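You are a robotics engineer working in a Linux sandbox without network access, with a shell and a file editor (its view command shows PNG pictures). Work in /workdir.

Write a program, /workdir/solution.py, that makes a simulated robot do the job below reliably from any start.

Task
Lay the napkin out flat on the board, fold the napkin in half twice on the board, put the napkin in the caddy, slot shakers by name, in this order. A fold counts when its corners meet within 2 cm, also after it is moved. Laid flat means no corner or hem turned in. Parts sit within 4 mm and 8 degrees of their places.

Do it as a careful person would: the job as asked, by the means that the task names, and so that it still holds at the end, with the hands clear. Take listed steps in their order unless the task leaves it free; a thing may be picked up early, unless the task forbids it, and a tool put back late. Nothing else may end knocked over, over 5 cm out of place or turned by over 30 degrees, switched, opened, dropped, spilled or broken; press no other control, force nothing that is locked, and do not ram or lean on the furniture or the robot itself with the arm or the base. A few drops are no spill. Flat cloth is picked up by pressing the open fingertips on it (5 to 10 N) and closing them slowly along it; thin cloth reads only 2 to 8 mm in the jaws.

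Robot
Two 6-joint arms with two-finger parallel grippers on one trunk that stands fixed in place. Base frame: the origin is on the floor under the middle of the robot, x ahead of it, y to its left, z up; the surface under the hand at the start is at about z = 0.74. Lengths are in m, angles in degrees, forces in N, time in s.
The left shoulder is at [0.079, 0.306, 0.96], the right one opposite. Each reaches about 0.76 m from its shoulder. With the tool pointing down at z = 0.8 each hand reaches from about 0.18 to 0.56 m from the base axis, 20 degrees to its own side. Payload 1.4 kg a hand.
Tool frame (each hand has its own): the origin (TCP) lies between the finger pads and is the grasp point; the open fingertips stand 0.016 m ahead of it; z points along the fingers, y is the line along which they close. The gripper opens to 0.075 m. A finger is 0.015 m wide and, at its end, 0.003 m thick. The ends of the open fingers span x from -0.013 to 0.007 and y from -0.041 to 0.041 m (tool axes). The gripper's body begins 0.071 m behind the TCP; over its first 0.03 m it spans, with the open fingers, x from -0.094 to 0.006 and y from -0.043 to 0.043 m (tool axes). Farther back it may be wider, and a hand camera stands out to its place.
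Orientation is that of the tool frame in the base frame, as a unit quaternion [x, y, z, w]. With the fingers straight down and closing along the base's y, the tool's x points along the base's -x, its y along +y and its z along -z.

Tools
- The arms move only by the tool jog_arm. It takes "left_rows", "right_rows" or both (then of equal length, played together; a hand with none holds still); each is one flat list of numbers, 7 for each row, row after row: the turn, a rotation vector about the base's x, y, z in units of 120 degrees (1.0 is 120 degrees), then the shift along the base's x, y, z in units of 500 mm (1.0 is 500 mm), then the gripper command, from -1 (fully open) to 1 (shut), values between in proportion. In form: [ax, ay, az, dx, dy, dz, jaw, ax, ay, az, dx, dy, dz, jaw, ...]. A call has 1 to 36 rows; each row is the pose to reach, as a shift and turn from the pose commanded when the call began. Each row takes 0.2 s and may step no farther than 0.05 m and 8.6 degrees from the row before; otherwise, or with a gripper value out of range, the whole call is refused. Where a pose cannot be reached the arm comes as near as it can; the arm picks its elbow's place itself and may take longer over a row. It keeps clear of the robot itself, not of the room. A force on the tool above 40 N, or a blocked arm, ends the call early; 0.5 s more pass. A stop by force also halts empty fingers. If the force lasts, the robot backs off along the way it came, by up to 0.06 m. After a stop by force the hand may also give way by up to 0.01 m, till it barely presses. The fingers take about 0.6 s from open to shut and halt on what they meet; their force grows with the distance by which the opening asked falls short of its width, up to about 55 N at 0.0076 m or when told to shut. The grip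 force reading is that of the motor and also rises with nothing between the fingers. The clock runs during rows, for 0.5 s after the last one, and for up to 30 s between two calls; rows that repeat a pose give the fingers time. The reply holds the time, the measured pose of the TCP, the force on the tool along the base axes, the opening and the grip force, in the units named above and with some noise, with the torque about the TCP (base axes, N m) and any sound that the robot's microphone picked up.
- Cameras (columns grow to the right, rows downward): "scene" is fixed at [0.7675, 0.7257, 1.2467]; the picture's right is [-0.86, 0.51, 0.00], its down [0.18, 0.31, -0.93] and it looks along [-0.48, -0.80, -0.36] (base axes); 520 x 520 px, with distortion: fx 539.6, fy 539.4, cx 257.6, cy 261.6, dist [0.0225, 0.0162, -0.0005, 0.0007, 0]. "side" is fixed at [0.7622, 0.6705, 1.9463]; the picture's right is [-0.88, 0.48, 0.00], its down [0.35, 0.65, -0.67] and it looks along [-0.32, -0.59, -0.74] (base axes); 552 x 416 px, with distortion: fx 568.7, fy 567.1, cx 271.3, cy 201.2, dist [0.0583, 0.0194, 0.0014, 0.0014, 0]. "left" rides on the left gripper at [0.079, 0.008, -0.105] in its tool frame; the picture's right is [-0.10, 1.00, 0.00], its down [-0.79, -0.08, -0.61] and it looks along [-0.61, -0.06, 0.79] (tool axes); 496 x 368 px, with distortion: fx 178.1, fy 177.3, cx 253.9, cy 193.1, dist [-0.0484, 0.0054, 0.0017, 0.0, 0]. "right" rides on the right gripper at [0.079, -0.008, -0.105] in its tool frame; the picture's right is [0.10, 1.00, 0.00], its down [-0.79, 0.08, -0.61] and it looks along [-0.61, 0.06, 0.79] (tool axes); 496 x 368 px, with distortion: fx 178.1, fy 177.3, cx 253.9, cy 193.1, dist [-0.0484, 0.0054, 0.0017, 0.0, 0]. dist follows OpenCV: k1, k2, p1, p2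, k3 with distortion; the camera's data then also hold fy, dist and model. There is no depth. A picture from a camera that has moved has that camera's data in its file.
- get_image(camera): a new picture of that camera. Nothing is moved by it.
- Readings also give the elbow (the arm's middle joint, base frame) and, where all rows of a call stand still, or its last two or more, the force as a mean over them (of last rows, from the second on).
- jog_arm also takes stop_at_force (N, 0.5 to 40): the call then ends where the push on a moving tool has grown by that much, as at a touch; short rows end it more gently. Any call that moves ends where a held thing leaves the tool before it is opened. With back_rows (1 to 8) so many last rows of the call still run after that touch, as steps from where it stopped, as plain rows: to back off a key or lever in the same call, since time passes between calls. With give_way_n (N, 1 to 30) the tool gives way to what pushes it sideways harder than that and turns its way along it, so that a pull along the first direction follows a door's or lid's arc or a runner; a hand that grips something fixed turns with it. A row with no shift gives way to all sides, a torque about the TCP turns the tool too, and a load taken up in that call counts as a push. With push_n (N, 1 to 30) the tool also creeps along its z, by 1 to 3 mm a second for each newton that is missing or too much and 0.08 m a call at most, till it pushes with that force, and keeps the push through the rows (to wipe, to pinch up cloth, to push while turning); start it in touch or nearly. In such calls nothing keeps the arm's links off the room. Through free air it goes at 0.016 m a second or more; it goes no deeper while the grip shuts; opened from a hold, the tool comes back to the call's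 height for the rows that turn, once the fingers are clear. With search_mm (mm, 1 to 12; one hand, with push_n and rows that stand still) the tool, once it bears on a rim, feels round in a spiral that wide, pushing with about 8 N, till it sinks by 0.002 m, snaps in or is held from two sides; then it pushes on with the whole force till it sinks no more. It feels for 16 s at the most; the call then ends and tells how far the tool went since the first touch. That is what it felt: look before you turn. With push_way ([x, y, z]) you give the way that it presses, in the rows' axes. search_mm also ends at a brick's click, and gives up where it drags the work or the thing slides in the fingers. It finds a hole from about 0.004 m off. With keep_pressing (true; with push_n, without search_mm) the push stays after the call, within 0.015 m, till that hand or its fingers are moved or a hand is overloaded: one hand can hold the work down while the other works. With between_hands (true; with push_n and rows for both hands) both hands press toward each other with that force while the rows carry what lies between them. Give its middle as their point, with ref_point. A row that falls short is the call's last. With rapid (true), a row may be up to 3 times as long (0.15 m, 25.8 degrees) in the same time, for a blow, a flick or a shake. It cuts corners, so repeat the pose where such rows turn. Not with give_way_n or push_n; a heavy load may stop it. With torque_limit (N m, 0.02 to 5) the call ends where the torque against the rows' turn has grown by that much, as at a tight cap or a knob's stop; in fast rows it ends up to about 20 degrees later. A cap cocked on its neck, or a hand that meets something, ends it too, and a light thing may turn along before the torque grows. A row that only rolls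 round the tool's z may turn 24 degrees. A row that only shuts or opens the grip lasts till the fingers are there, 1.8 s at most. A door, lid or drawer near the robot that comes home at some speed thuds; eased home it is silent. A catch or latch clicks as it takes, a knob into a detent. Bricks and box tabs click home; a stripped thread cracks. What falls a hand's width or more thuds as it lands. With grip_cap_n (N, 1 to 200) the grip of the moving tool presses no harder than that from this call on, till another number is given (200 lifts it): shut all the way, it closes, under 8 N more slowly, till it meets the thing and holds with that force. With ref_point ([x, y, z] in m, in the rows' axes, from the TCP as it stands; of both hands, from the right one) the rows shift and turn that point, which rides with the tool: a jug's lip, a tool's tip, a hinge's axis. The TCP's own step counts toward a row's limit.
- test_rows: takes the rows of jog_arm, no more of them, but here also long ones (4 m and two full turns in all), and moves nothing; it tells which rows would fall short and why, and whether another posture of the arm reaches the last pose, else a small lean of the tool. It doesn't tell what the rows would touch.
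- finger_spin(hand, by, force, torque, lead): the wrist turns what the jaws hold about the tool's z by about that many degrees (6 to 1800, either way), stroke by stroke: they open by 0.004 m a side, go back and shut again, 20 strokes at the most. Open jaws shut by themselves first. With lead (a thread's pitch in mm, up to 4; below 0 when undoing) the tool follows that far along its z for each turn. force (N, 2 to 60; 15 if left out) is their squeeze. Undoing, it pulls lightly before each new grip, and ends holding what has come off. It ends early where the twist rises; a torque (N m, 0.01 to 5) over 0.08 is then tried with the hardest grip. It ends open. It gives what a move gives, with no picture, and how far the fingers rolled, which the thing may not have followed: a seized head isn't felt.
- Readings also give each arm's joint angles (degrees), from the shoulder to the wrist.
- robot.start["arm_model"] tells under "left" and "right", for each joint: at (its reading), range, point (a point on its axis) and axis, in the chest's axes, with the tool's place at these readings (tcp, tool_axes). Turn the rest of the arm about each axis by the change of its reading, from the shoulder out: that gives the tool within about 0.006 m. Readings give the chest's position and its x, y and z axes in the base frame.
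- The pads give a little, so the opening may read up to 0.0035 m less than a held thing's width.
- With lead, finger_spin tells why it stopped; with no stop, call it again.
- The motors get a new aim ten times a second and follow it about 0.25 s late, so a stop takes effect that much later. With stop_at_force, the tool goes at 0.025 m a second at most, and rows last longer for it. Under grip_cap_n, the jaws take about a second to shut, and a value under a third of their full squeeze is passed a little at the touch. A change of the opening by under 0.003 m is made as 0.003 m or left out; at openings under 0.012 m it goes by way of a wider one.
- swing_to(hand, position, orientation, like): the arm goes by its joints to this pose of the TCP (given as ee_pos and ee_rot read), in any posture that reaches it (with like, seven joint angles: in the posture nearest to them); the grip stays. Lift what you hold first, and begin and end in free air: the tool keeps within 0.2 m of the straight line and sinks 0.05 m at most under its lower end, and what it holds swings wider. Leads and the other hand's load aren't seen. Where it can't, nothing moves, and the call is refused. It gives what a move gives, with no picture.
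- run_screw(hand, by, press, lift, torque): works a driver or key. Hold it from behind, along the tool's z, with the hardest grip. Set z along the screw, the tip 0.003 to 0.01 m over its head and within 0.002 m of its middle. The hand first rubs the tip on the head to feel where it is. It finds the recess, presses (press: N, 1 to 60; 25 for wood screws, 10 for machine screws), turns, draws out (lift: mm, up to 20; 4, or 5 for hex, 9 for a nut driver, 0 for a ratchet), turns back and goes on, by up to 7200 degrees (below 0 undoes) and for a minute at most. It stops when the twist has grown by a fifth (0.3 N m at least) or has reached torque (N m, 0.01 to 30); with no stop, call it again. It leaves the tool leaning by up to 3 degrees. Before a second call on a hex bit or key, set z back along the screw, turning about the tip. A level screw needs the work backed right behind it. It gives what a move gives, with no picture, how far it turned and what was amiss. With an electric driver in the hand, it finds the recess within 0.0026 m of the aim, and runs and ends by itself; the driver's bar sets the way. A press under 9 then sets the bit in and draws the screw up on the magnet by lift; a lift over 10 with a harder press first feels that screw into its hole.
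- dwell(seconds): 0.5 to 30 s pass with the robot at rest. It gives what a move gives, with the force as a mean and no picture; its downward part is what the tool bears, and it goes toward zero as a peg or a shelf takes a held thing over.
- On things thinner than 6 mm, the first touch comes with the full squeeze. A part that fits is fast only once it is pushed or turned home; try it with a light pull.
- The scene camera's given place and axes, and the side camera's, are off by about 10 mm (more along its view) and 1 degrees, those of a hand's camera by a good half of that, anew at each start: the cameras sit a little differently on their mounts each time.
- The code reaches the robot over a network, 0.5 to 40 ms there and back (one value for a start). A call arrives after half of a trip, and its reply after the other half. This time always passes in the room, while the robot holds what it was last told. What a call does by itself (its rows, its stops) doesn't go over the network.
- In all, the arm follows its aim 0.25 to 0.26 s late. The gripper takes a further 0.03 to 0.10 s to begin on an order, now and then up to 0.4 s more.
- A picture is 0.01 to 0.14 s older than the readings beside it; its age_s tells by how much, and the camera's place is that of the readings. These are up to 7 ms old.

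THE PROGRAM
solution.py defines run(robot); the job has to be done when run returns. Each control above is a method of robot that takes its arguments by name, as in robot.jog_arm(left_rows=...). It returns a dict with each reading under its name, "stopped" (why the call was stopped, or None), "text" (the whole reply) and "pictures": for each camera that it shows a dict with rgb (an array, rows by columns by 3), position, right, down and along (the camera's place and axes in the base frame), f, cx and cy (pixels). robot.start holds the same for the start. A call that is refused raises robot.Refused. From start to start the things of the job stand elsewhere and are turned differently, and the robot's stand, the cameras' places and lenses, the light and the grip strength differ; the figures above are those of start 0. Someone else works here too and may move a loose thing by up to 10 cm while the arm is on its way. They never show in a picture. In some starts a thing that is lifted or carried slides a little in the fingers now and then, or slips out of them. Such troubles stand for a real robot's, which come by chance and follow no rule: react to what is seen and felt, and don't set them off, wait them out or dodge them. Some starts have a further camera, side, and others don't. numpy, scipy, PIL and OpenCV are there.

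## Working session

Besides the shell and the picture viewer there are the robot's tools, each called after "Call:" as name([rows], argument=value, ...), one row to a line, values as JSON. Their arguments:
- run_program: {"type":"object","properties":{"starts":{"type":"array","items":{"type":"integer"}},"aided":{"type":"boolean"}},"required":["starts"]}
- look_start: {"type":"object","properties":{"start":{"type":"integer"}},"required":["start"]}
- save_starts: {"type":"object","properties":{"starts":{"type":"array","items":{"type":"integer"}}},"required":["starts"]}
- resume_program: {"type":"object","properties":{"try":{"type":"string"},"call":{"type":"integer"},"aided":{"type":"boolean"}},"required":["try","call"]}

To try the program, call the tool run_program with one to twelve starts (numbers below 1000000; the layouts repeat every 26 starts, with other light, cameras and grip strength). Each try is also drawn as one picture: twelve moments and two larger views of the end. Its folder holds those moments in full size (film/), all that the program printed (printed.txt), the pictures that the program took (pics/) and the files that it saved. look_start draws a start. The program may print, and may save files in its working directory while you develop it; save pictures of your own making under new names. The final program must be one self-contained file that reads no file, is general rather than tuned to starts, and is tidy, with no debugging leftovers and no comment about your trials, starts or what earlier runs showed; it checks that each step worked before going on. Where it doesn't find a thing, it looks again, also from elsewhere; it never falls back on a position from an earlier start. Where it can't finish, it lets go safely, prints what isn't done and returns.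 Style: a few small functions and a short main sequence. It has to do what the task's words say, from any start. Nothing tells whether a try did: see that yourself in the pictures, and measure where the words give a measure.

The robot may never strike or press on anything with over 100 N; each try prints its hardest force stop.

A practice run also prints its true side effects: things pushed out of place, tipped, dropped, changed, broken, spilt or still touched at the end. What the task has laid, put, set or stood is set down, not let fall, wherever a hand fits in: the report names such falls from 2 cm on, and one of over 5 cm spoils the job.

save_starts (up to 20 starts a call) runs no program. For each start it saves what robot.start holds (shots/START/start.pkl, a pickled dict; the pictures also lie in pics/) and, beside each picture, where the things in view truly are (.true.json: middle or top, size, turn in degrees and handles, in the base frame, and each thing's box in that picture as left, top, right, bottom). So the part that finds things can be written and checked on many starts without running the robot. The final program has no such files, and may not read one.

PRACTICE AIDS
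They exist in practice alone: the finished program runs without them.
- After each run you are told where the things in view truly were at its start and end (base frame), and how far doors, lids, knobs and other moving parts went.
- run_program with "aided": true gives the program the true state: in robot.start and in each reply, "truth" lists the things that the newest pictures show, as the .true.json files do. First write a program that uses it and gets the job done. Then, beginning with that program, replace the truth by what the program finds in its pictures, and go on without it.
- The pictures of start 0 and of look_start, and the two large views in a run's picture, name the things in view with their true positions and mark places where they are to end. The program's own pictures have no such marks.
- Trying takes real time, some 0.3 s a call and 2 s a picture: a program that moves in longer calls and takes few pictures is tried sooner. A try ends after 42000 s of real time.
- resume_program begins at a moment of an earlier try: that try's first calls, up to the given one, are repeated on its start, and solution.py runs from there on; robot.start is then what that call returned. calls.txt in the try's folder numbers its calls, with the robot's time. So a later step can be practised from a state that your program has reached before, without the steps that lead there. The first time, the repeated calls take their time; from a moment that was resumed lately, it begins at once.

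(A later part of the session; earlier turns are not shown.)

```bash
cd /workdir; cat parts/10_geometry.py parts/20_view.py parts/30_world.py
```

```text
"""Lay a napkin flat, fold it twice, put it in the caddy and slot the shakers by name."""
from collections import namedtuple

import cv2
import numpy as np
from scipy import ndimage
from scipy.optimize import linear_sum_assignment
from scipy.spatial.transform import Rotation

HANDS = ("left", "right")
AHEAD, LEFT, UP = np.eye(3)
TABLE_Z = 0.74
BOARD_SIZE = np.array([0.38, 0.40, 0.022])
CADDY_SIZE = np.array([0.33, 0.26, 0.03])
COMPARTMENT_SIZE = np.array([0.246, 0.243])
COMPARTMENT_MIDDLE = np.array([-0.036, 0.0, 0.006])
NAPKIN_SIDE = 0.318
CORNER_SIGNS = np.array([[1, 1, 0], [-1, 1, 0], [-1, -1, 0], [1, -1, 0]])      # anticlockwise from the far left
BOARD_Z = TABLE_Z + BOARD_SIZE[2]
CLEAR_Z = 0.88                                     # fingertips at this height pass over everything
PLATFORM_EDGE = np.array([0.165, 0.0, 0.875])      # the upper front edge of the robot's own platform
FULL_OPENING = 0.075
TIP = np.array([0.0, 0.0, 0.016])                  # between the fingertips, in tool axes
FINGER_POINT = np.array([0.004, 0.039, 0.016])     # the point of an open finger that its camera sees
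CAMERA_PLACE = np.array([0.079, 0.0, -0.105])


class Unfinished(Exception):
    """A step could not be done."""


# ---------------------------------------------------------------- geometry

def unit(v):
    v = np.asarray(v, float)
    return v / (np.linalg.norm(v, axis=-1, keepdims=True) + 1e-12)


def at_height(xy, z):
    return np.array([xy[0], xy[1], z])


def turn(rotvec):
    return cv2.Rodrigues(np.asarray(rotvec, float))[0]


def rotvec_of(R):
    return Rotation.from_matrix(R).as_rotvec()


def direction(degrees):
    return np.array([np.cos(np.radians(degrees)), np.sin(np.radians(degrees)), 0.0])


def heading_of(v):
    return np.degrees(np.arctan2(v[1], v[0]))


def wrap(degrees, period=360):
    return (degrees + period / 2) % period - period / 2


def pose(position, R=None):
    T = np.eye(4)
    T[:3, 3] = position
    if R is not None:
        T[:3, :3] = R
    return T


def apply(T, points):
    return np.asarray(points, float) @ T[:3, :3].T + T[:3, 3]


def shifted(T, step):
    return pose(T[:3, 3] + step, T[:3, :3])


def nudged(T, twist):
    return pose(T[:3, 3] + twist[:3], turn(twist[3:]) @ T[:3, :3])


def leaned(T, rotvec):
    """The tool turned about its fingertips."""
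    R = turn(rotvec) @ T[:3, :3]
    return pose(apply(T, TIP) - R @ TIP, R)


def yawed(degrees):
    return turn(np.radians(degrees) * UP)


def tool_pose(point, heading, tilt=0.0, held=TIP):
    """The tool with its point `held` at `point`, its fingers leaning by `tilt` toward `heading`."""
    R = yawed(heading) @ turn([0, -np.radians(tilt), 0]) @ np.diag([-1.0, 1.0, -1.0])
    return pose(point - R @ held, R)


class Arm:
    """The kinematics of one arm, with the errors by which it differs from its readings."""

    JOINTS = [0, 1, 3, 4, 5, 6]
    # Spread of: joint offsets, sag of three joints, shift and lean of the base, shift and turn of the camera.
    ERROR_SPREAD = np.r_[np.radians([1, 1, 1, 2, 2, 2.5]), [0.02, 0.02, 0.05], [0.006] * 3, [0.008, 0.015],
                         [0.006, 0.006, 0.015], [0.012] * 3]

    def __init__(self, model, chest):
        self.home = np.radians(model["at"])[self.JOINTS]
        self.limits = np.radians(model["range"])[self.JOINTS]
        self.limits[2, 0] = np.radians(33)          # a straighter elbow makes the arm unsteady
        self.points = np.array(model["point"])[self.JOINTS] + chest
        self.axes = unit(np.array(model["axis"])[self.JOINTS])
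        self.tool = pose(np.add(model["tcp"], chest), Rotation.from_matrix(np.transpose(model["tool_axes"])).as_matrix())
        self.base = self.points[0]

    def chain(self, q):
        T, points, axes = np.eye(4), [], []
        for point, axis, angle in zip(self.points, self.axes, q - self.home):
            points.append(apply(T, point))
            axes.append(T[:3, :3] @ axis)
            R = turn(axis * angle)
            T = T @ pose(point - R @ point, R)
        return T @ self.tool, np.array(points), np.array(axes)

    def correction(self, q, errors):
        """The transform from the tool's pose as read to its true pose."""
        read, points, axes = self.chain(q)
        lever = ((points[5] + 0.05 * read[:3, 2] - points[1:4]) * np.cross(axes[1:4], UP)).sum(1)
        true = self.chain(q + errors[:6] + np.r_[0, errors[6:9] * lever, 0, 0])[0]
        R = turn([errors[12], errors[13], 0])
        return pose(self.base - R @ self.base + errors[9:12], R) @ true @ np.linalg.inv(read)

    def solve(self, target, margin=0.03):
        """Joint angles for a pose, and by how far (m) they miss it."""
        offset = target[:3, 3] - self.base
        q = np.array([np.arctan2(offset[1], offset[0]) * self.axes[0, 2], 0.4, 1.4, 1.0, 1.57, 0.0])
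        for _ in range(30):
            T, points, axes = self.chain(q)
            error = np.r_[target[:3, 3] - T[:3, 3], 0.2 * rotvec_of(target[:3, :3] @ T[:3, :3].T)]
            jacobian = np.vstack([np.cross(axes, T[:3, 3] - points).T, 0.2 * axes.T])
            step = np.linalg.solve(jacobian.T @ jacobian + 2e-4 * np.eye(6), jacobian.T @ error)
            moved = np.clip(q + step * min(1, 0.6 / (np.abs(step).max() + 1e-9)), *(self.limits + [margin, -margin]).T)
            if np.abs(moved - q).max() < 1e-3:
                break
            q = moved
        return q, np.linalg.norm(error)


# ---------------------------------------------------------------- pictures

def sample(image, uv):
    uv = np.asarray(uv, np.float32)
    flat = uv if uv.ndim == 3 else uv.reshape(-1, 1, 2)
    values = cv2.remap(image, flat, None, cv2.INTER_LINEAR, borderMode=cv2.BORDER_CONSTANT)
    return values.reshape(uv.shape[:-1] + image.shape[2:])


def tones(rgb):
    """Brightness, and the logs of red over green and of green over blue."""
    logs = np.log(np.maximum(rgb, 0) + 4)
    return rgb.max(-1), logs[..., 0] - logs[..., 1], logs[..., 1] - logs[..., 2]


def is_board(rgb):
    value, red, yellow = tones(rgb)
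    return (value > 45) & (yellow > 0.14) & (red > 0.06) & (red < 0.08 + 0.75 * yellow)


def is_caddy(rgb):
    value, red, yellow = tones(rgb)
    return (value > 15) & (red > 0.15) & (yellow > 0.04) & (red > 0.08 + 0.75 * yellow)


def is_check(rgb):
    """The red and pink squares of the napkin."""
    value, red, yellow = tones(rgb)
    return (value > 30) & (red > 0.22) & (yellow < 0.04 + 0.1 * red)


def is_table(rgb):
    value, red, yellow = tones(rgb)
    return (value > 55) & (np.abs(red) < 0.11) & (np.abs(yellow) < 0.14)


class View:
    """A picture and the pose of the camera that took it."""

    def __init__(self, picture):
        self.rgb = picture["rgb"].astype(np.float32)
        self.focal = np.array([picture["f"], picture.get("fy", picture["f"])])
        self.centre = np.array([picture["cx"], picture["cy"]])
        self.dist = np.array(picture.get("dist", np.zeros(5)), float)
        axes = np.transpose([picture["right"], picture["down"], picture["along"]])
        self.pose = pose(picture["position"], Rotation.from_matrix(axes).as_matrix())
        self.free = np.ones(self.rgb.shape[:2], np.float32)

    @property
    def place(self):
        return self.pose[:3, 3]

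    def project(self, points, T=None):
        T = self.pose if T is None else T
        local = (np.asarray(points) - T[:3, 3]) @ T[:3, :3]
        x, y = np.moveaxis(local[..., :2] / np.maximum(local[..., 2:], 1e-3), -1, 0)
        k1, k2, p1, p2, k3 = self.dist
        r = np.minimum(x * x + y * y, 5)
        scale = 1 + r * (k1 + r * (k2 + r * k3))
        bent = [x * scale + 2 * p1 * x * y + p2 * (r + 2 * x * x), y * scale + p1 * (r + 2 * y * y) + 2 * p2 * x * y]
        return np.stack(bent, -1) * self.focal + self.centre

    def rays(self, uv):
        flat = ((np.asarray(uv, float) - self.centre) / self.focal).reshape(-1, 1, 2)
        flat = cv2.undistortPointsIter(flat, np.eye(3), self.dist, None, None, (3, 30, 1e-9)).reshape(-1, 2)
        return np.c_[flat, np.ones(len(flat))] @ self.pose[:3, :3].T

    def on_plane(self, uv, z):
        rays = self.rays(uv)
        return self.place + rays * ((z - self.place[2]) / rays[:, 2:])

    def colours(self, points):
        """The colour at each point, and whether the point is in free view."""
        uv = self.project(points)
        return sample(self.rgb, uv), (sample(self.free, uv) > 0.99) & self.faces(points)

    def faces(self, points):
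        """Whether the points lie in front of the camera and clear of the robot's platform."""
        rays = np.asarray(points) - self.place
        passing = self.place[0] + rays[..., 0] * np.clip((PLATFORM_EDGE[2] - self.place[2]) / rays[..., 2], 0, 1)
        return (rays @ self.pose[:3, 2] > 0.03) & (passing > PLATFORM_EDGE[0])

    def hide(self, points, margin=3):
        """Marks the hull of these points as covered."""
        hull = cv2.convexHull(np.clip(self.project(points), -2000, 2000).astype(np.int32))
        cv2.fillConvexPoly(self.free, hull, 0)
        cv2.polylines(self.free, [hull], True, 0, 2 * margin)

    def hide_gripper(self, tool, opening, margin=3):
        for side in (-1, 1):
            inner = opening / 2
            tip = [[x, side * (inner + y), 0.016] for x in (-0.013, 0.006) for y in (0, 0.003)]
            root = [[x, side * (inner + y), -0.071] for x in (-0.094, 0.006) for y in (0, 0.024)]
            self.hide(apply(tool, tip + root), margin)
        body = [[x, y, z] for x in (-0.094, 0.006) for y in (-0.05, 0.05) for z in (-0.066, -0.13)]
        self.hide(apply(tool, body), margin)


class Grid:
    """A level raster on which pictures are laid out as seen from above; rows run along x, columns along y."""

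    def __init__(self, middle, size, step):
        self.step = step
        self.origin = np.asarray(middle[:2]) - np.asarray(size[:2]) / 2
        self.shape = tuple(np.round(np.asarray(size[:2]) / step).astype(int) + 1)
        self.xy = self.place(np.stack(np.indices(self.shape), -1))

    def place(self, cell):
        return self.origin + np.asarray(cell) * self.step

    def cell(self, xy):
        return (np.asarray(xy)[..., :2] - self.origin) / self.step

    def picture(self, view, z):
        return view.colours(np.dstack([self.xy, np.full(self.shape, z)]))

    def peak(self, score):
        return self.place(np.unravel_index(np.argmax(score), self.shape))


def white_of(view):
    """The colour cast of a camera, taken from the pale table top."""
    rgb, seen = Grid((0.5, 0), (0.5, 1.6), 0.01).picture(view, TABLE_Z)
    value, red, yellow = tones(rgb)
    rgb = rgb[seen & (value < 250) & (np.abs(red - 0.05) < 0.2) & (np.abs(yellow - 0.08) < 0.25)]
    if len(rgb) < 20:
        return np.ones(3, np.float32)
    rgb = rgb[rgb[:, 1] >= np.percentile(rgb[:, 1], 60)]
    return np.median(rgb / rgb[:, 1:2], axis=0).astype(np.float32)


def find_checks(views):
    """The rough middle of the napkin: the place where red and white squares lie thickest together."""
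    grid, score = Grid((0.45, 0), (0.8, 1.6), 0.004), 0
    for view in views:
        rgb, seen = grid.picture(view, BOARD_Z + 0.01)
        red, white = (ndimage.uniform_filter(1.0 * (seen & test(rgb)), 8) for test in (is_check, is_table))
        score = score + ndimage.gaussian_filter(red * white, 14)
    return grid.peak(score) if score.max() > 0.02 else None


def find_rectangle(views, belongs, size, near, within):
    """The rough middle of a rectangle of this size and colour that has other colours around it."""
    grid = Grid(near, size[:2] + 2 * within + 0.06, 0.005)
    evidence = np.zeros(grid.shape)
    for view in views:
        rgb, seen = grid.picture(view, BOARD_Z)
        cloth = ndimage.uniform_filter(1.0 * is_check(rgb), 9) * (belongs is is_board) > 0.1
        known = is_table(rgb) | is_board(rgb) | is_caddy(rgb)
        steepness = unit(view.place - at_height(near, BOARD_Z))[2]
        evidence += seen * steepness ** 2 * np.where(belongs(rgb) | cloth, 1.0, -1.0 * known)

    def total(extra):
        window = np.round((size[:2] + extra) / grid.step).astype(int)
        return ndimage.uniform_filter(evidence, window, mode="constant") * window.prod()

    score = total(0) - 2 * (total(0.06) - total(0))
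    score[np.linalg.norm(grid.xy - near, axis=-1) > within] = 0
    return grid.peak(score) if score.max() > 0.1 * size[:2].prod() / grid.step ** 2 else None


def box_outline(size, eye, count=36):
    """Points on the outline of a box as seen from `eye`, with their outward and lengthwise directions."""
    rows = []
    for axis, sign in ((0, 1), (0, -1), (1, 1), (1, -1)):
        out, along = sign * np.eye(3)[axis], np.eye(3)[1 - axis]
        middle = out * size[axis] / 2
        middle = middle + UP * (0 if (eye - middle) @ out > 0 else size[2])
        rows += [(middle + s * size[1 - axis] * along, out, along) for s in np.linspace(-0.47, 0.47, count)]
    return np.moveaxis(np.array(rows), 1, 0)


def find_edges(view, points, outward, along, belongs, reach):
    """Seeks the step from a thing's colour to the table's across each outline point."""
    uv = view.project(points)
    tangent = unit(view.project(points + 1e-3 * along) - uv)
    normal = tangent[:, ::-1] * [-1, 1]
    normal *= np.sign(((view.project(points + 1e-3 * outward) - uv) * normal).sum(1))[:, None]
    steps = np.arange(-reach - 4, reach + 4.1, 0.5)
    line = uv[:, None] + steps[:, None] * normal[:, None]
    rgb = sum(sample(view.rgb, line + k * tangent[:, None]) for k in (-1.5, 0, 1.5)) / 3
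    free = sample(view.free, line) > 0.99
    signal = rgb @ ([1, 1, -2] if belongs is is_board else [0, -1, 0])
    drop = -ndimage.gaussian_filter1d(signal, 1.8, axis=1, order=1)
    fits = np.roll(belongs(rgb) & free, 5, 1) & np.roll(is_table(rgb) & free, -5, 1)
    fits &= (drop > 1.5) & (drop >= np.roll(drop, 1, 1)) & (drop >= np.roll(drop, -1, 1))
    fits[:, :8] = fits[:, -8:] = False
    found = fits.any(1) & view.faces(points + 0.005 * outward)
    best = np.where(fits, drop, 0).argmax(1)[found]
    before, peak, after = (drop[found, best + k] for k in (-1, 0, 1))
    offset = steps[best] + 0.25 * (before - after) / (before - 2 * peak + after - 1e-9)
    return found, uv[found] + offset[:, None] * normal[found], normal[found]


def find_fingertip(brightness, near):
    """The point of the dark finger that stands near this pixel."""
    left, top = np.round(near).astype(int) - [30, 28]
    patch = cv2.GaussianBlur(brightness, (0, 0), 0.6)[top:top + 70, left:left + 60]
    patch = cv2.resize(patch, None, fx=4, fy=4, interpolation=cv2.INTER_CUBIC)
    dark, behind = np.percentile(patch, 4), np.median(patch[:110])
    for _ in range(2):
        labels, count = ndimage.label(patch < (dark + behind) / 2)
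        feet = np.bincount(labels[-1], minlength=count + 1)[1:]
        if not feet.any():
            return None
        rows, columns = np.nonzero(labels == 1 + feet.argmax())
        row, column = rows.min(), columns[rows < rows.min() + 8].mean()
        if row < 16 or not 12 < column < 228:
            return None
        behind = np.median(patch[row - 14:row - 8, int(column) - 12:int(column) + 12])
    return np.array([left + column / 4 - 0.375, top + row / 4 - 0.5]) if behind > dark + 40 else None


# ---------------------------------------------------------------- calibration

class World:
    """Estimates the arms' errors and the poses of board and caddy together, from the hands' pictures."""

    PARTS = {"left": slice(0, 20), "right": slice(20, 40), "board": slice(40, 43), "caddy": slice(43, 46)}
    BOXES = {"board": (BOARD_SIZE, is_board), "caddy": (CADDY_SIZE, is_caddy)}
    PLAY = np.r_[[0.001] * 3, [0.003] * 3]          # what the joints' play adds to one picture
    LOST = np.array([0.025, 0.025, 0.06])

    def __init__(self, start):
        self.arms = {hand: Arm(start["arm_model"][hand], start["chest position"]) for hand in HANDS}
        self.state = np.zeros(46)
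        self.covariance = np.diag(np.r_[Arm.ERROR_SPREAD, Arm.ERROR_SPREAD, self.LOST, self.LOST] ** 2)

    def reset(self, name, xy):
        part = self.PARTS[name]
        self.state[part] = [xy[0], xy[1], 0]
        self.covariance[part, :] = self.covariance[:, part] = 0
        self.covariance[part, part] = np.diag(self.LOST ** 2)

    def loosen(self):
        """Allows for board and caddy having slid a little."""
        self.covariance[40:, 40:] += np.diag(np.tile([0.003, 0.003, 0.008], 2) ** 2)

    def frame(self, name, state=None):
        """The frame of the board or caddy, at the middle of its underside."""
        x, y, yaw = (self.state if state is None else state)[self.PARTS[name]]
        return pose([x, y, TABLE_Z], turn(yaw * UP))

    def correction(self, hand, q, state=None):
        return self.arms[hand].correction(q, (self.state if state is None else state)[self.PARTS[hand]])

    def mount(self, hand, state=None):
        """The true camera in the frame of the camera as given."""
        errors = (self.state if state is None else state)[self.PARTS[hand]]
        return pose(errors[14:17], turn(errors[17:20]))

    def update(self, measure, parts, rounds):
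        """An iterated Kalman update. `measure(state, round)` gives a residual function of the state and the play."""
        prior = np.r_[self.state, np.zeros(6)]
        information = np.zeros((52, 52))
        information[:46, :46] = np.linalg.inv(self.covariance)
        information[46:, 46:] = np.diag(self.PLAY ** -2.0)
        active = np.r_[tuple(self.PARTS[part] for part in parts) + (slice(46, 52),)]
        state, total = prior.copy(), information
        for scale in rounds:
            residual = measure(state, scale)
            for _ in range(3):
                error = residual(state)
                jacobian = np.zeros((len(error), 52))
                for k in active:
                    jacobian[:, k] = (residual(state + 1e-5 * np.eye(52)[k]) - error) / 1e-5
                weighted = jacobian.T / (1 + (error / scale) ** 2)
                total = information + weighted @ jacobian
                state -= np.linalg.solve(total, weighted @ error + information @ (state - prior))
        self.state, self.covariance = state[:46], np.linalg.inv(total)[:46, :46]
        return state

    def register(self, hand, view, q, rough=False):
        """Fits a hand's picture to the outlines of board and caddy; returns how many edge points of each were found and in view."""
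        given, counts = view.given_pose, {}

        def camera(state):
            return nudged(self.correction(hand, q, state) @ given @ self.mount(hand, state), state[46:])

        def measure(state, scale):
            view.pose, edges = camera(state), {}
            for name, (size, belongs) in self.BOXES.items():
                T = self.frame(name, state)
                points, outward, along = box_outline(size, apply(np.linalg.inv(T), view.place))
                reach = round(6 * (scale if rough or name == "board" else min(scale, 1.5)))
                found, uv, normal = find_edges(view, apply(T, points), outward @ T[:3, :3].T, along @ T[:3, :3].T, belongs, reach)
                edges[name] = points[found], uv, normal
                counts[name] = found.sum(), view.colours(apply(T, points))[1].sum()

            def residual(state):
                T = camera(state)
                return np.concatenate([((view.project(apply(self.frame(name, state), points), T) - uv) * normal).sum(1)
                                       for name, (points, uv, normal) in edges.items()])
            return residual

        view.pose = camera(self.update(measure, (hand, "board", "caddy"), (5, 3, 1.5, 0.5) if rough else (4, 1.5, 0.5)))
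        return counts

    def register_fingers(self, hand, view, brightness):
        """Fits the camera's mount to where it sees the open fingertips; returns whether it saw both."""
        points = apply(view.tool_in_camera, [FINGER_POINT * [1, -1, 1], FINGER_POINT])
        seen = [find_fingertip(brightness, uv) for uv in view.project(points, self.mount(hand))]
        if any(tip is None for tip in seen):
            return False
        self.update(lambda *_: lambda state: 2 * (view.project(points, self.mount(hand, state)) - seen).ravel(),
                    (hand,), (100,))
        return True
```

```bash
cd /workdir; cat parts/40_rig.py parts/50_napkin_sight.py
```

```text
# ---------------------------------------------------------------- moving and looking

MOST_ROWS = 36


def twist_between(A, B):
    return np.r_[B[:3, 3] - A[:3, 3], rotvec_of(B[:3, :3] @ A[:3, :3].T)]


def rows_of(steps):
    """Each hand's steps of (shift and turn, opening) in the units of the robot's rows."""
    return {hand + "_rows": [float(value) for twist, opening in hand_steps for value in
                             (*np.degrees(twist[3:]) / 120, *twist[:3] / 0.5, 1 - 2 * min(opening / FULL_OPENING, 1))]
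            for hand, hand_steps in steps.items()}


def other(hand):
    return HANDS[hand == "left"]


def side_of(hand):
    return 1 if hand == "left" else -1


class Rig:
    """The robot, commanded and read in true poses."""

    def __init__(self, robot):
        self.robot, self.reading = robot, robot.start
        self.world = World(robot.start)
        self.openings = {hand: robot.start[hand + "_finger_gap"] for hand in HANDS}
        self.loads = {}                             # points round what a hand holds, in its tool axes
        self.aims = {}                              # the pose, as read, that each hand was last sent to
        self.busy = set()                           # hands that hold cloth
        self.handled = None                         # the name of the shaker that was gripped last
        self.whites = {name: white_of(View(picture)) for name, picture in robot.start["pictures"].items()}

    def joints(self, hand):
        return np.radians(self.reading[hand + "_joint angles"])[Arm.JOINTS]

    def read_pose(self, hand):
        return pose(self.reading[hand + "_ee_pos"], Rotation.from_quat(self.reading[hand + "_ee_rot"]).as_matrix())

    def tool(self, hand):
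        return self.world.correction(hand, self.joints(hand)) @ self.read_pose(hand)

    def tip(self, hand):
        return apply(self.tool(hand), TIP)

    def gap(self, hand):
        return self.reading[hand + "_finger_gap"]

    def bearing(self, hand, point):
        return heading_of(np.subtract(point[:2], self.world.arms[hand].base[:2]))

    def distance(self, hand, point):
        return np.linalg.norm(np.subtract(point[:2], self.world.arms[hand].base[:2]))

    def as_read(self, hand, target):
        """The reading that belongs to a true pose."""
        return np.linalg.inv(self.world.correction(hand, self.world.arms[hand].solve(target)[0])) @ target

    def reaches(self, hand, target):
        return self.world.arms[hand].solve(self.as_read(hand, target), 0.06)[1] < 0.001

    def eased(self, hand, target):
        """The pose, leaned about the fingertips by as little as brings it within reach and clear of the arm's base."""
        tip = apply(target, TIP)
        outward = direction(self.bearing(hand, tip))
        axis, crowding = np.cross(outward, UP), min((0.21 - self.distance(hand, tip)) / 0.05, 1)
        if crowding > 0 and tip[2] < 0.92:
            return leaned(target, -axis * max(np.radians(24) * crowding + np.arcsin(target[:3, 2] @ outward), 0))
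        poses = (leaned(target, axis * lean) for lean in np.radians(np.arange(0, 85, 3)))
        return next((T for T in poses if self.reaches(hand, T)), target)

    def allows(self, hand, target):
        """Whether the hand can take this pose without leaning."""
        return self.reaches(hand, target) and np.allclose(self.eased(hand, target), target)

    def jog(self, steps, **options):
        """Plays rows of (shift and turn, opening) for each hand; returns why they ended early, if they did."""
        self.openings.update({hand: hand_steps[-1][1] for hand, hand_steps in steps.items()})
        self.reading = self.robot.jog_arm(**rows_of(steps), **options)
        return self.reading["stopped"]

    def outset(self, hand, taut):
        """The pose from which a move is reckoned: it makes up for what the last one fell short by, but not along taut cloth."""
        T = self.read_pose(hand)
        return T if taut is None else shifted(T, taut * (taut @ (self.aims[hand] - T)[:3, 3]))

    def route(self, paths, speed, taut):
        """Each hand's poses, as read, at the outset and after each row of the way through its path."""
        paths = {hand: [self.outset(hand, taut)] +
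                 [self.as_read(hand, self.eased(hand, T)) for T in np.reshape(path, (-1, 4, 4))] for hand, path in paths.items()}
        poses = {hand: path[:1] for hand, path in paths.items()}
        for k in range(1, len(next(iter(paths.values())))):
            legs = {hand: path[k - 1:k + 1] for hand, path in paths.items()}
            count = max(max(np.linalg.norm(twist_between(A, B)[:3]) / (0.2 * speed),
                            np.linalg.norm(twist_between(A, B)[3:]) / 0.135) for A, B in legs.values())
            for hand, (A, B) in legs.items():
                poses[hand] += [nudged(A, share * twist_between(A, B)) for share in np.linspace(0, 1, int(count) + 2)[1:]]
        return poses

    def steps_along(self, route):
        return {hand: [(twist_between(poses[0], T), self.openings[hand]) for T in poses[1:]] for hand, poses in route.items()}

    def go(self, paths, speed=0.2, taut=None, **options):
        """Moves the hands together through their poses; returns why the move was stopped, if it was."""
        route = self.route(paths, speed, taut)
        for first in range(0, len(next(iter(route.values()))) - 1, MOST_ROWS):
            part = {hand: poses[first:first + MOST_ROWS + 1] for hand, poses in route.items()}
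            self.aims.update({hand: poses[-1] for hand, poses in part.items()})
            if self.jog(self.steps_along(part), **options):
                return self.reading["stopped"]
            if "out of reach" in self.reading["text"] and any(
                    np.linalg.norm((self.read_pose(hand) - poses[-1])[:3, 3]) > 0.02 for hand, poses in part.items()):
                return "out of reach"
        return None

    def have_room(self, paths, taut=None):
        """Whether the arms can follow these paths without meeting the robot or each other."""
        route = self.route(paths, 0.2, taut)
        kept = np.unique(np.linspace(0, len(next(iter(route.values()))) - 1, MOST_ROWS + 1).round().astype(int))
        route = {hand: [poses[k] for k in kept] for hand, poses in route.items()}
        return "would meet" not in self.robot.test_rows(**rows_of(self.steps_along(route)))["text"]

    def settle(self, targets, tolerance=0.0015, tries=3):
        """Takes out what the joints' friction leaves of a move."""
        for _ in range(tries):
            off = {hand: T for hand, T in targets.items() if np.linalg.norm((self.tool(hand) - T)[:3, 3]) > tolerance}
            if not off or self.go(off):
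                break

    def grip(self, openings, rows=1, wait=0, **options):
        """Changes the openings evenly over so many rows, with the hands at rest."""
        steps = {hand: [(np.zeros(6), value) for value in
                        np.r_[[self.openings[hand]] * wait, np.linspace(self.openings[hand], opening, rows + 1)[1:]]]
                 for hand, opening in openings.items()}
        return self.jog(steps, **options)

    def rise(self, hands, height, speed=0.15):
        """Lifts the fingertips of these hands straight up to this height; returns why that was stopped, if it was."""
        for slack in (0.005, 0.011, 0.011):
            low = {hand: height - self.tip(hand)[2] for hand in hands if self.tip(hand)[2] < height - slack}
            stopped = low and self.go({hand: shifted(self.tool(hand), step * UP) for hand, step in low.items()}, speed)
            if stopped or not low:
                break
        return stopped

    def rest_pose(self, hand):
        heading = 45 * side_of(hand)
        return tool_pose(at_height(self.world.arms[hand].base + 0.3 * direction(heading), 0.97), heading)

    def ways(self, targets, height=CLEAR_Z):
        """Paths to these poses above all that stands on the table; a free hand without one makes way."""
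        paths = {}
        for hand in HANDS:
            if hand not in self.busy:
                T = targets.get(hand, self.rest_pose(hand))
                above = self.eased(hand, shifted(T, max(height - apply(T, TIP)[2], 0) * UP))
                paths[hand] = [self.halfway(hand, above), above, T]
        return paths

    def travel(self, targets, height=CLEAR_Z):
        self.rise([hand for hand in HANDS if hand not in self.busy], height)
        return self.go(self.ways(targets, height))

    def halfway(self, hand, target):
        """The pose halfway to the target, with the wrist turned the way that its joints allow."""
        arm = self.world.arms[hand]
        R = arm.chain((self.joints(hand) + arm.solve(target)[0]) / 2)[0][:3, :3]
        return pose((self.tip(hand) + apply(target, TIP)) / 2 - R @ TIP, R)

    def nearer(self, point):
        return min(HANDS, key=lambda hand: self.distance(hand, point))

    def view_of(self, name, picture):
        view = View(picture)
        view.rgb /= self.whites[name]
        return view

    def picture(self, hand, margin):
        """A picture from a hand's camera, posed as far as the arm's errors are known."""
        view = self.view_of(hand, self.robot.get_image(camera=hand)["pictures"][hand])
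        view.given_pose, view.tool_in_camera = view.pose, np.linalg.inv(view.pose) @ self.read_pose(hand)
        view.pose = view.pose @ self.world.mount(hand)
        view.hide_gripper(self.read_pose(hand), self.gap(hand), margin)
        if hand in self.loads:
            view.hide(apply(self.read_pose(hand), self.loads[hand]), 8)
        view.pose = self.world.correction(hand, self.joints(hand)) @ view.pose
        return view

    def look(self, hand, rough=False):
        """A picture from a hand's camera, with its true pose."""
        view = self.picture(hand, 10 if rough else 3)
        view.edge_counts = self.world.register(hand, view, self.joints(hand), rough)
        view.tool = view.pose @ np.linalg.inv(self.world.mount(hand)) @ view.tool_in_camera
        return view

    def viewing_pose(self, hand, point, height, heading):
        """A pose from which the hand's camera sees the point well clear of the fingers."""
        for tilt in range(0, 50, 5):
            for z in (height, height - 0.03):
                T = tool_pose(at_height(point, z), heading, tilt, held=np.zeros(3))
                ray, camera = T[:3, :3] @ unit([-0.25, 0, 0.97]), apply(T, CAMERA_PLACE)
                T = shifted(T, point - camera - ray * (point[2] - camera[2]) / ray[2])
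                T = shifted(T, max(PLATFORM_EDGE[0] + 0.02 - apply(T, CAMERA_PLACE)[0], 0) * AHEAD)
                if self.reaches(hand, T):
                    return T
        return T

    def look_at(self, hand, point, height, heading, rough=False):
        self.travel({hand: self.viewing_pose(hand, point, height, heading)})
        return self.look(hand, rough)


def board_top(rig):
    return shifted(rig.world.frame("board"), BOARD_SIZE[2] * UP)


def compartment(rig):
    return rig.world.frame("caddy") @ pose(COMPARTMENT_MIDDLE)


def place_roughly(rig, views):
    """Finds the board under the napkin and the caddy beside it; returns whether both were found."""
    napkin = find_checks(views)
    board = None if napkin is None else find_rectangle(views, is_board, BOARD_SIZE, napkin, 0.15)
    caddy = None if board is None else find_rectangle(views, is_caddy, CADDY_SIZE, board, 0.55)
    if caddy is not None:
        rig.world.reset("board", board)
        rig.world.reset("caddy", caddy)
    return caddy is not None


def survey(rig):
    """Finds board and caddy, and calibrates both arms on them."""
    views = [rig.view_of(name, picture) for name, picture in rig.robot.start["pictures"].items()]
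    for aim in ((0.42, 0.2), (0.42, -0.2), (0.42, 0.45), (0.42, -0.5), None):
        if place_roughly(rig, views):
            break
        if aim is None:
            raise Unfinished("board and caddy are not to be seen")
        hand = rig.nearer(aim)
        rig.travel({hand: rig.viewing_pose(hand, at_height(aim, BOARD_Z), 1.0, 0)})
        views.append(rig.picture(hand, 10))
    first = rig.nearer(board_top(rig)[:3, 3])
    for hand in (first, other(first)):
        middle = board_top(rig)[:3, 3]
        bearing = rig.bearing(hand, middle)
        rig.travel({hand: rig.viewing_pose(hand, middle, 1.0, 0.7 * bearing)})
        if hand == first:
            place_roughly(rig, [rig.picture(hand, 10)] + views[:1])
        seen = [rig.look(hand, rough=True), rig.look_at(hand, middle, 0.93, bearing / 2 - 35, rough=True)]
        rig.world.register_fingers(hand, seen[0], np.max([view.rgb.max(2) for view in seen], axis=0))
        rig.look_at(hand, middle, 0.95, bearing / 2 + 35)


# ---------------------------------------------------------------- seeing the napkin

HEM_PLAY = np.array([0.024, 0.016, 0.024, 0.024])  # how much waves may shorten the sides; the near one rolls in most easily


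def disc(radius):
    return cv2.getStructuringElement(cv2.MORPH_ELLIPSE, (2 * radius + 1,) * 2)


def reshape_mask(mask, operation, radius):
    return cv2.morphologyEx(mask.astype(np.uint8), operation, disc(radius)) > 0


def fit_line(points):
    """The direction of the line through these points and a point on it, as four numbers."""
    return cv2.fitLine(points[:, :2].astype(np.float32), cv2.DIST_L2, 0, 0.01, 0.01).ravel()


def cloth_on_board(rgb, on_board):
    """The share of cloth at each cell of a picture, by how much of the wood's yellow is missing."""
    red, yellow = tones(rgb)[1:]
    checks = reshape_mask(is_check(rgb) | on_board & (red > 0.2 + 1.5 * np.abs(yellow)), cv2.MORPH_OPEN, 2)
    near = reshape_mask(checks, cv2.MORPH_DILATE, 28)
    yellow = (rgb[..., 1] - rgb[..., 2]) / (rgb[..., 0] + 4)
    if not checks.any() or not (on_board & ~near).any():
        return np.zeros(checks.shape)
    wood, cloth = np.median(yellow[on_board & ~near]), np.median(yellow[checks])
    share = np.clip((wood - yellow) / (wood - cloth), 0, 1)
    return np.where(on_board, share * near, reshape_mask(checks, cv2.MORPH_CLOSE, 14))


class Napkin:
    """The outline of the napkin, in steps of a millimetre, and its four corners, anticlockwise from the far left."""

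    def __init__(self, mask, grid, z):
        contours = cv2.findContours(mask.astype(np.uint8), cv2.RETR_EXTERNAL, cv2.CHAIN_APPROX_NONE)[0]
        contour = max(contours, key=cv2.contourArea)
        self.area = cv2.contourArea(contour) * grid.step ** 2 / NAPKIN_SIDE ** 2
        points = ndimage.gaussian_filter1d(grid.place(contour[:, 0, ::-1]), 2, axis=0, mode="wrap")
        run = np.r_[0, np.cumsum(np.linalg.norm(np.diff(points, axis=0), axis=1))]
        marks = np.arange(0, run[-1], 0.001)
        self.outline = np.c_[np.interp(marks, run, points[:, 0]), np.interp(marks, run, points[:, 1]), np.full(len(marks), z)]
        self.middle = at_height(grid.place(np.argwhere(mask).mean(0)), z)
        self.yaw = wrap(-cv2.minAreaRect(contour)[2], 90)
        self.axis = heading_of(np.linalg.eigh(np.cov(np.argwhere(mask).T))[1][:, 1])
        self.marks = [np.argmax(self.outline @ direction(self.yaw + angle)) for angle in (45, 135, -135, -45)]
        self.corners = self.outline[self.marks]

    def farthest(self, way):
        return self.outline[np.argmax(self.outline @ way)]

    def stretch(self, start, stop):
        return self.outline[np.arange(start, stop) % len(self.outline)]

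    def inward(self, k):
        """The way from a corner into the cloth."""
        return unit(self.stretch(self.marks[k] - 50, self.marks[k] + 50).mean(0) - self.corners[k])

    def side_middle(self, k):
        middle = (self.corners[k] + self.corners[(k + 1) % 4]) / 2
        return self.outline[np.linalg.norm(self.outline - middle, axis=1).argmin()]

    def sides(self):
        """The lengths of the left, near, right and far side."""
        return np.linalg.norm(np.roll(self.corners, -1, 0) - self.corners, axis=1)

    def angles(self):
        """The angle between the hems at each corner; one that is turned in is blunt."""
        hems = [[unit(self.outline[(mark + step) % len(self.outline)] - self.outline[mark]) for step in (-35, 35)] for mark in self.marks]
        return np.degrees(np.arccos([before @ after for before, after in hems]))

    def shortfalls(self):
        return np.maximum(NAPKIN_SIDE - self.sides(), 0)

    def flaws(self):
        """How much cloth seems to be missing at each corner."""
        return self.shortfalls() + np.roll(self.shortfalls(), 1) + 0.002 * np.maximum(self.angles() - 100, 0)

    def misfit(self, length, width):
        """How unlike a rectangle of this length along x and this width the outline is; under 1 is a good likeness."""
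        return max(np.abs(self.sides() - np.tile([length, width], 2)).max() / 0.04,
                   abs(self.area - length * width / NAPKIN_SIDE ** 2) / 0.06)

    def is_flat(self):
        """Whether no corner or hem is turned in."""
        return self.area > 0.92 and (self.shortfalls() < HEM_PLAY).all() and self.angles().max() < 108


def napkin_on_board(rig, views):
    board = board_top(rig)
    grid = Grid(board[:3, 3], BOARD_SIZE + 0.2, 0.001)
    on_board = (np.abs((grid.xy - board[:2, 3]) @ board[:2, :2]) < BOARD_SIZE[:2] / 2 - 0.005).all(-1)
    total, weights = np.zeros(grid.shape), np.full(grid.shape, 1e-9)
    for view in views:
        rgb, seen = grid.picture(view, BOARD_Z + 0.002)
        weight = seen / (((grid.xy - view.place[:2]) ** 2).sum(-1) + (view.place[2] - BOARD_Z) ** 2) ** 2
        total += weight * cloth_on_board(rgb * seen[..., None], on_board & seen)
        weights += weight
    mask = reshape_mask(total / weights > 0.55, cv2.MORPH_OPEN, 3)
    return Napkin(mask, grid, BOARD_Z) if mask.sum() > 8000 else None


def see_napkin(rig, shape=None):
    """Looks at the near and the far half of the board, with the other hand too if that shows no napkin of this shape."""
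    rig.world.loosen()
    board, seen = board_top(rig), []
    hand = rig.nearer(board[:3, 3])
    for hand in (hand, other(hand)):
        rig.openings[hand] = 0.0
        napkin = napkin_on_board(rig, [rig.look_at(hand, apply(board, x * AHEAD), 0.96, 0) for x in (-0.085, 0.09)])
        if napkin and (shape is None or napkin.misfit(*shape) < 1):
            return napkin
        seen += [napkin] if napkin else []
    if not seen:
        raise Unfinished("the napkin is not to be seen on the board")
    return min(seen, key=lambda napkin: napkin.misfit(*shape))


def see_napkin_at_caddy(rig):
    """Finds the folded napkin by its red squares, in the caddy or on the way there."""
    rig.world.loosen()
    middle = compartment(rig)[:3, 3]
    grid, checks = Grid(middle + 0.2 * LEFT, (0.5, 0.8), 0.001), False
    hand = rig.nearer(middle)
    rig.openings[hand] = 0.0
    for y in (0, 0.25):
        rgb, seen = grid.picture(rig.look_at(hand, middle + y * LEFT, 0.97, 0), BOARD_Z)
        local = apply(np.linalg.inv(compartment(rig)), np.dstack([grid.xy, np.zeros(grid.shape)]))
        labels = (local[..., 0] > COMPARTMENT_SIZE[0] / 2 - 0.005) & (np.abs(local[..., 1]) < CADDY_SIZE[1] / 2)
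        checks = checks | reshape_mask(is_check(rgb) & seen & ~labels, cv2.MORPH_OPEN, 3)
        mask = reshape_mask(checks, cv2.MORPH_CLOSE, 16)
        if mask.sum() > 14000:
            return Napkin(mask, grid, BOARD_Z)
    raise Unfinished("the folded napkin is not to be seen")
```

```bash
cd /workdir; cat parts/60_cloth.py
```

```text
# ---------------------------------------------------------------- handling the napkin

SOFT_CORNER = np.array([0, 0.012, 0, 0])           # the weave lets the near left corner tuck under most easily


def pressing(newtons):
    return {"push_n": newtons, "push_way": [0, 0, -1]}


class Pinch:
    """Two places for the open fingertips; `share` is how much of the way between them the first finger goes."""

    def __init__(self, first, second, facing, share=0.5):
        self.middle, self.across = (first + second) / 2, unit((second - first) * [1, 1, 0])
        self.bite, self.slope = np.linalg.norm(second - first), np.arcsin(unit(second - first)[2])
        self.heading = facing + wrap(heading_of(self.across) + 90 - facing, 180)
        self.drift = (share - 0.5) * self.across

    def pose(self, rig, hand):
        """The most upright pose for this pinch that the arm reaches and that keeps the fingers' broad roots above the shakers."""
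        slide = 0.00025 * direction(self.heading)           # how far pressed fingers slide for each degree of tilt
        roots = self.middle + 0.09 * direction(self.heading)
        least = 9 if roots[1] > board_top(rig)[1, 3] + BOARD_SIZE[1] / 2 else 0
        poses = [leaned(tool_pose(self.middle - more * slide, self.heading, more), self.slope * np.cross(self.across, UP))
                 for more in range(least, 48, 3)]
        return next((T for T in poses if rig.reaches(hand, T) and rig.reaches(hand, shifted(T, 0.04 * UP))),
                    rig.eased(hand, poses[0]))

    def rows(self, openings):
        """Rows in which the jaws go through these openings while the fingers keep to their shares."""
        return [(np.r_[self.drift * (openings[0] - opening), 0, 0, 0], opening) for opening in openings[1:]]


def hem_pinch(hem, outward, depth, facing, slope=0.004):
    """One finger holds the cloth down; the other, on the bare board, pushes all layers of the hem up to it."""
    return Pinch(hem - depth * outward + slope * UP, hem + 0.012 * outward, facing, share=0)


def pleat(corner, inward, facing, inset, bite):
    """Both fingers, on the bare board beside a corner, push its two hems together."""
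    middle, across = corner + inset * inward, np.cross(inward, UP)
    return Pinch(middle - bite / 2 * across, middle + bite / 2 * across, facing)


def level(rig, hands, rows=10):
    """Presses the open fingertips down and rocks each hand toward its finger that bears nothing yet."""
    rig.grip({hand: rig.openings[hand] for hand in hands}, rows=rows, **pressing(9))
    axes = {hand: rig.read_pose(hand)[:3, 0] for hand in hands}
    gains, before = np.ones(len(axes)), 0
    for _ in range(7):
        torques = np.array([axis @ rig.reading[hand + "_torque"] for hand, axis in axes.items()])
        rocked(rig, axes)
        if np.abs(torques).max() < 0.05:
            break
        gains, before = np.where(torques * before < 0, 0.6, 1) * gains, torques
        rocks = gains * np.clip(0.11 * torques, -0.022, 0.022)
        rig.jog({hand: [(np.r_[0, 0, 0, rock * axes[hand]], rig.openings[hand])] * 2 for hand, rock in zip(axes, rocks)}, **pressing(9))


def pick_up(rig, pinches, height=0.024):
    """Presses the fingertips on the cloth and closes them; returns whether every hand holds some."""
    board = board_top(rig)
    poses = {hand: pinch.pose(rig, hand) for hand, pinch in pinches.items()}
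    rig.openings.update({hand: pinch.bite for hand, pinch in pinches.items()})
    if rig.travel({hand: shifted(T, 0.05 * UP) for hand, T in poses.items()}):
        return False
    views = [rig.look(hand) for hand in pinches]
    above = {hand: shifted(board_top(rig) @ np.linalg.inv(board) @ T, 0.013 * UP) for hand, T in poses.items()}
    if rig.go(above, 0.1):
        return False
    rig.settle(above)
    level(rig, pinches)
    steps = np.r_[np.linspace(1, 0, int(max(pinch.bite for pinch in pinches.values()) / 0.0042) + 1), 0, 0, 0]
    if rig.jog({hand: pinch.rows(pinch.bite * steps) for hand, pinch in pinches.items()}, **pressing(7)):
        rig.grip(dict.fromkeys(pinches, 0.0), rows=3)
    rig.jog({hand: [(np.r_[0.01 * k * UP, 0, 0, 0], 0.0) for k in (1, 2)] for hand in pinches})
    rig.rise(pinches, BOARD_Z + height, 0.05)
    rig.busy |= set(pinches)
    return holds_cloth(rig, pinches)


def holds_cloth(rig, hands):
    return all(0.0006 < rig.gap(hand) < 0.0075 for hand in hands)


def smooth_down(rig, pinches):
    """Presses the held cloth on what lies below and opens the jaws the way they closed, which smooths it out."""
    rig.grip(dict.fromkeys(pinches, 0.0), rows=8, **pressing(4)); probe("pinned")
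    rig.jog({hand: pinch.rows(np.r_[0, np.linspace(0.013, pinch.bite, 8), pinch.bite]) for hand, pinch in pinches.items()}, **pressing(4)); probe("smoothed")


def let_go(rig, pinches, height=CLEAR_Z):
    """Brings what the hands still hold down to the board, opens the jaws the way they closed and lifts them away."""
    high = [hand for hand in pinches if holds_cloth(rig, [hand]) and rig.tip(hand)[2] > BOARD_Z + 0.045]
    if high:
        rig.go({hand: shifted(rig.tool(hand), onto_board(rig, rig.tip(hand), 0.03) + 0.012 * UP - rig.tip(hand)) for hand in high}, 0.1)
    shut = {hand: pinch for hand, pinch in pinches.items() if rig.openings[hand] == 0}
    if shut:
        rig.jog({hand: pinch.rows(np.r_[0, np.linspace(0.013, pinch.bite, 5), pinch.bite]) for hand, pinch in shut.items()})
    rig.rise(pinches, height, 0.1)
    rig.busy -= set(pinches)


def onto_board(rig, point, margin):
    """The nearest point of the board's top that keeps this margin to its edges."""
    board, play = board_top(rig), BOARD_SIZE[:2] / 2 - margin
    return apply(board, [*np.clip(apply(np.linalg.inv(board), at_height(point, BOARD_Z))[:2], -play, play), 0])


def all_on_board(rig, points, margin):
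    return all(np.linalg.norm(onto_board(rig, point, margin) - point) < 1e-4 for point in points)


def place_on_board(rig, size, wished):
    """The frame of the place nearest to `wished` where a cloth of this size lies well on the board."""
    return pose(onto_board(rig, wished, np.divide(size, 2) + 0.016), board_top(rig)[:3, :3])


def stroke(rig, start, *legs, turning=0):
    """Presses the shut fingertips on the cloth and slides it along legs of one or more points; returns where they ended."""
    points = np.vstack([start, *legs])
    hand = min(HANDS, key=lambda hand: max(rig.distance(hand, point) for point in points))
    far = max(points, key=lambda point: rig.distance(hand, point))
    heading = 0 if rig.distance(hand, far) < 0.58 else rig.bearing(hand, far) - 90 * side_of(hand)
    if turning:
        heading = rig.bearing(hand, points.mean(0)) - turning / 2
    above = {hand: shifted(rig.eased(hand, tool_pose(far + 0.015 * UP, heading)), start - far)}
    rig.openings[hand] = 0.0
    if not rig.travel(above):
        rig.settle(above, 0.002)
        rig.grip({hand: 0.0}, rows=8, **pressing(5))
        for leg in map(np.atleast_2d, legs):
            rolls = np.radians(np.linspace(0, -turning, len(leg) + 1)[1:])
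            path = [shifted(rig.tool(hand), (point - rig.tip(hand)) * [1, 1, 0]) @ pose(0, turn(roll * UP)) for point, roll in zip(leg, rolls)]
            if rig.go({hand: path}, 0.06, **pressing(3)) or \
                    rig.go({hand: shifted(rig.tool(hand), (leg[-1] - rig.tip(hand)) * [0.7, 0.7, 0])}, 0.06, **pressing(3)):
                break
    end = rig.tip(hand)
    rig.rise([hand], BOARD_Z + 0.03, 0.08)
    return end


def lies_flat(rig, napkin):
    return napkin.is_flat() and all_on_board(rig, napkin.corners, 0.006)


def draw_corners_out(rig, napkin):
    """Draws each corner that needs it to its place on the board, the farthest first; returns the napkin as it then lies."""
    waiting = np.ones(4)
    for _ in range(4):
        place = place_on_board(rig, NAPKIN_SIDE + 0.01, (0.42, board_top(rig)[1, 3] - 0.005))
        local = apply(np.linalg.inv(place), napkin.corners) * CORNER_SIGNS
        astray = [0.01 * (not all_on_board(rig, [corner], 0.006)) for corner in napkin.corners]
        missing = waiting * (np.linalg.norm(np.maximum(NAPKIN_SIDE / 2 - local[:, :2], 0), axis=1) + astray)
        k = missing.argmax()
        if missing[k] < (0.03 if lies_flat(rig, napkin) else 0.009):
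            break
        start = onto_board(rig, napkin.corners[k] + 0.016 * napkin.inward(k), 0.008)
        stroke(rig, start, apply(place, CORNER_SIGNS[k] * (NAPKIN_SIDE / 2 - 0.01)))
        napkin, waiting[k] = see_napkin(rig), 0
    return napkin


def unroll_corner(rig, napkin, k, tries):
    """Slides a corner out over the board's edge, if there is room, and inward, so that what is tucked under there rolls out."""
    hems = [napkin.corners[(k + step) % 4] - napkin.corners[k] for step in (1, -1)]
    hems = [board_top(rig)[:3, :3] @ direction(90 * round(heading_of(hem) / 90)) for hem in hems]
    which = np.argmax(napkin.shortfalls()[[k, k - 1]] + 0.012 * np.array([1 - tries % 2, tries % 2]))
    inward, start = hems[which], napkin.corners[k] + 0.052 * hems[which] + 0.035 * hems[1 - which]
    edge = onto_board(rig, start - 0.3 * inward, 0.009); log("unroll", k, which, mm(napkin.shortfalls()), mm(edge))
    if inward[1] < 0.5 and edge[0] > 0.2 and rig.distance(rig.nearer(edge), edge) < 0.57:
        stroke(rig, start, edge, edge + 0.1 * inward)
    else:
        stroke(rig, start, start + 0.09 * inward)


def lay_flat(rig):
    """Spreads the napkin by its corners till it lies flat; returns it as it lies."""
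    napkin, unrolled = see_napkin(rig), np.zeros(4)
    for attempt in range(10):
        napkin = draw_corners_out(rig, napkin)
        if lies_flat(rig, napkin):
            return napkin
        if attempt > 1 or napkin.area > 0.8 and not napkin.is_flat():
            k = np.argmax(napkin.flaws() + SOFT_CORNER - 0.015 * (unrolled // 2))
            unroll_corner(rig, napkin, k, unrolled[k])
            napkin, unrolled[k] = see_napkin(rig), unrolled[k] + 1
    raise Unfinished("the napkin does not lie flat")
```

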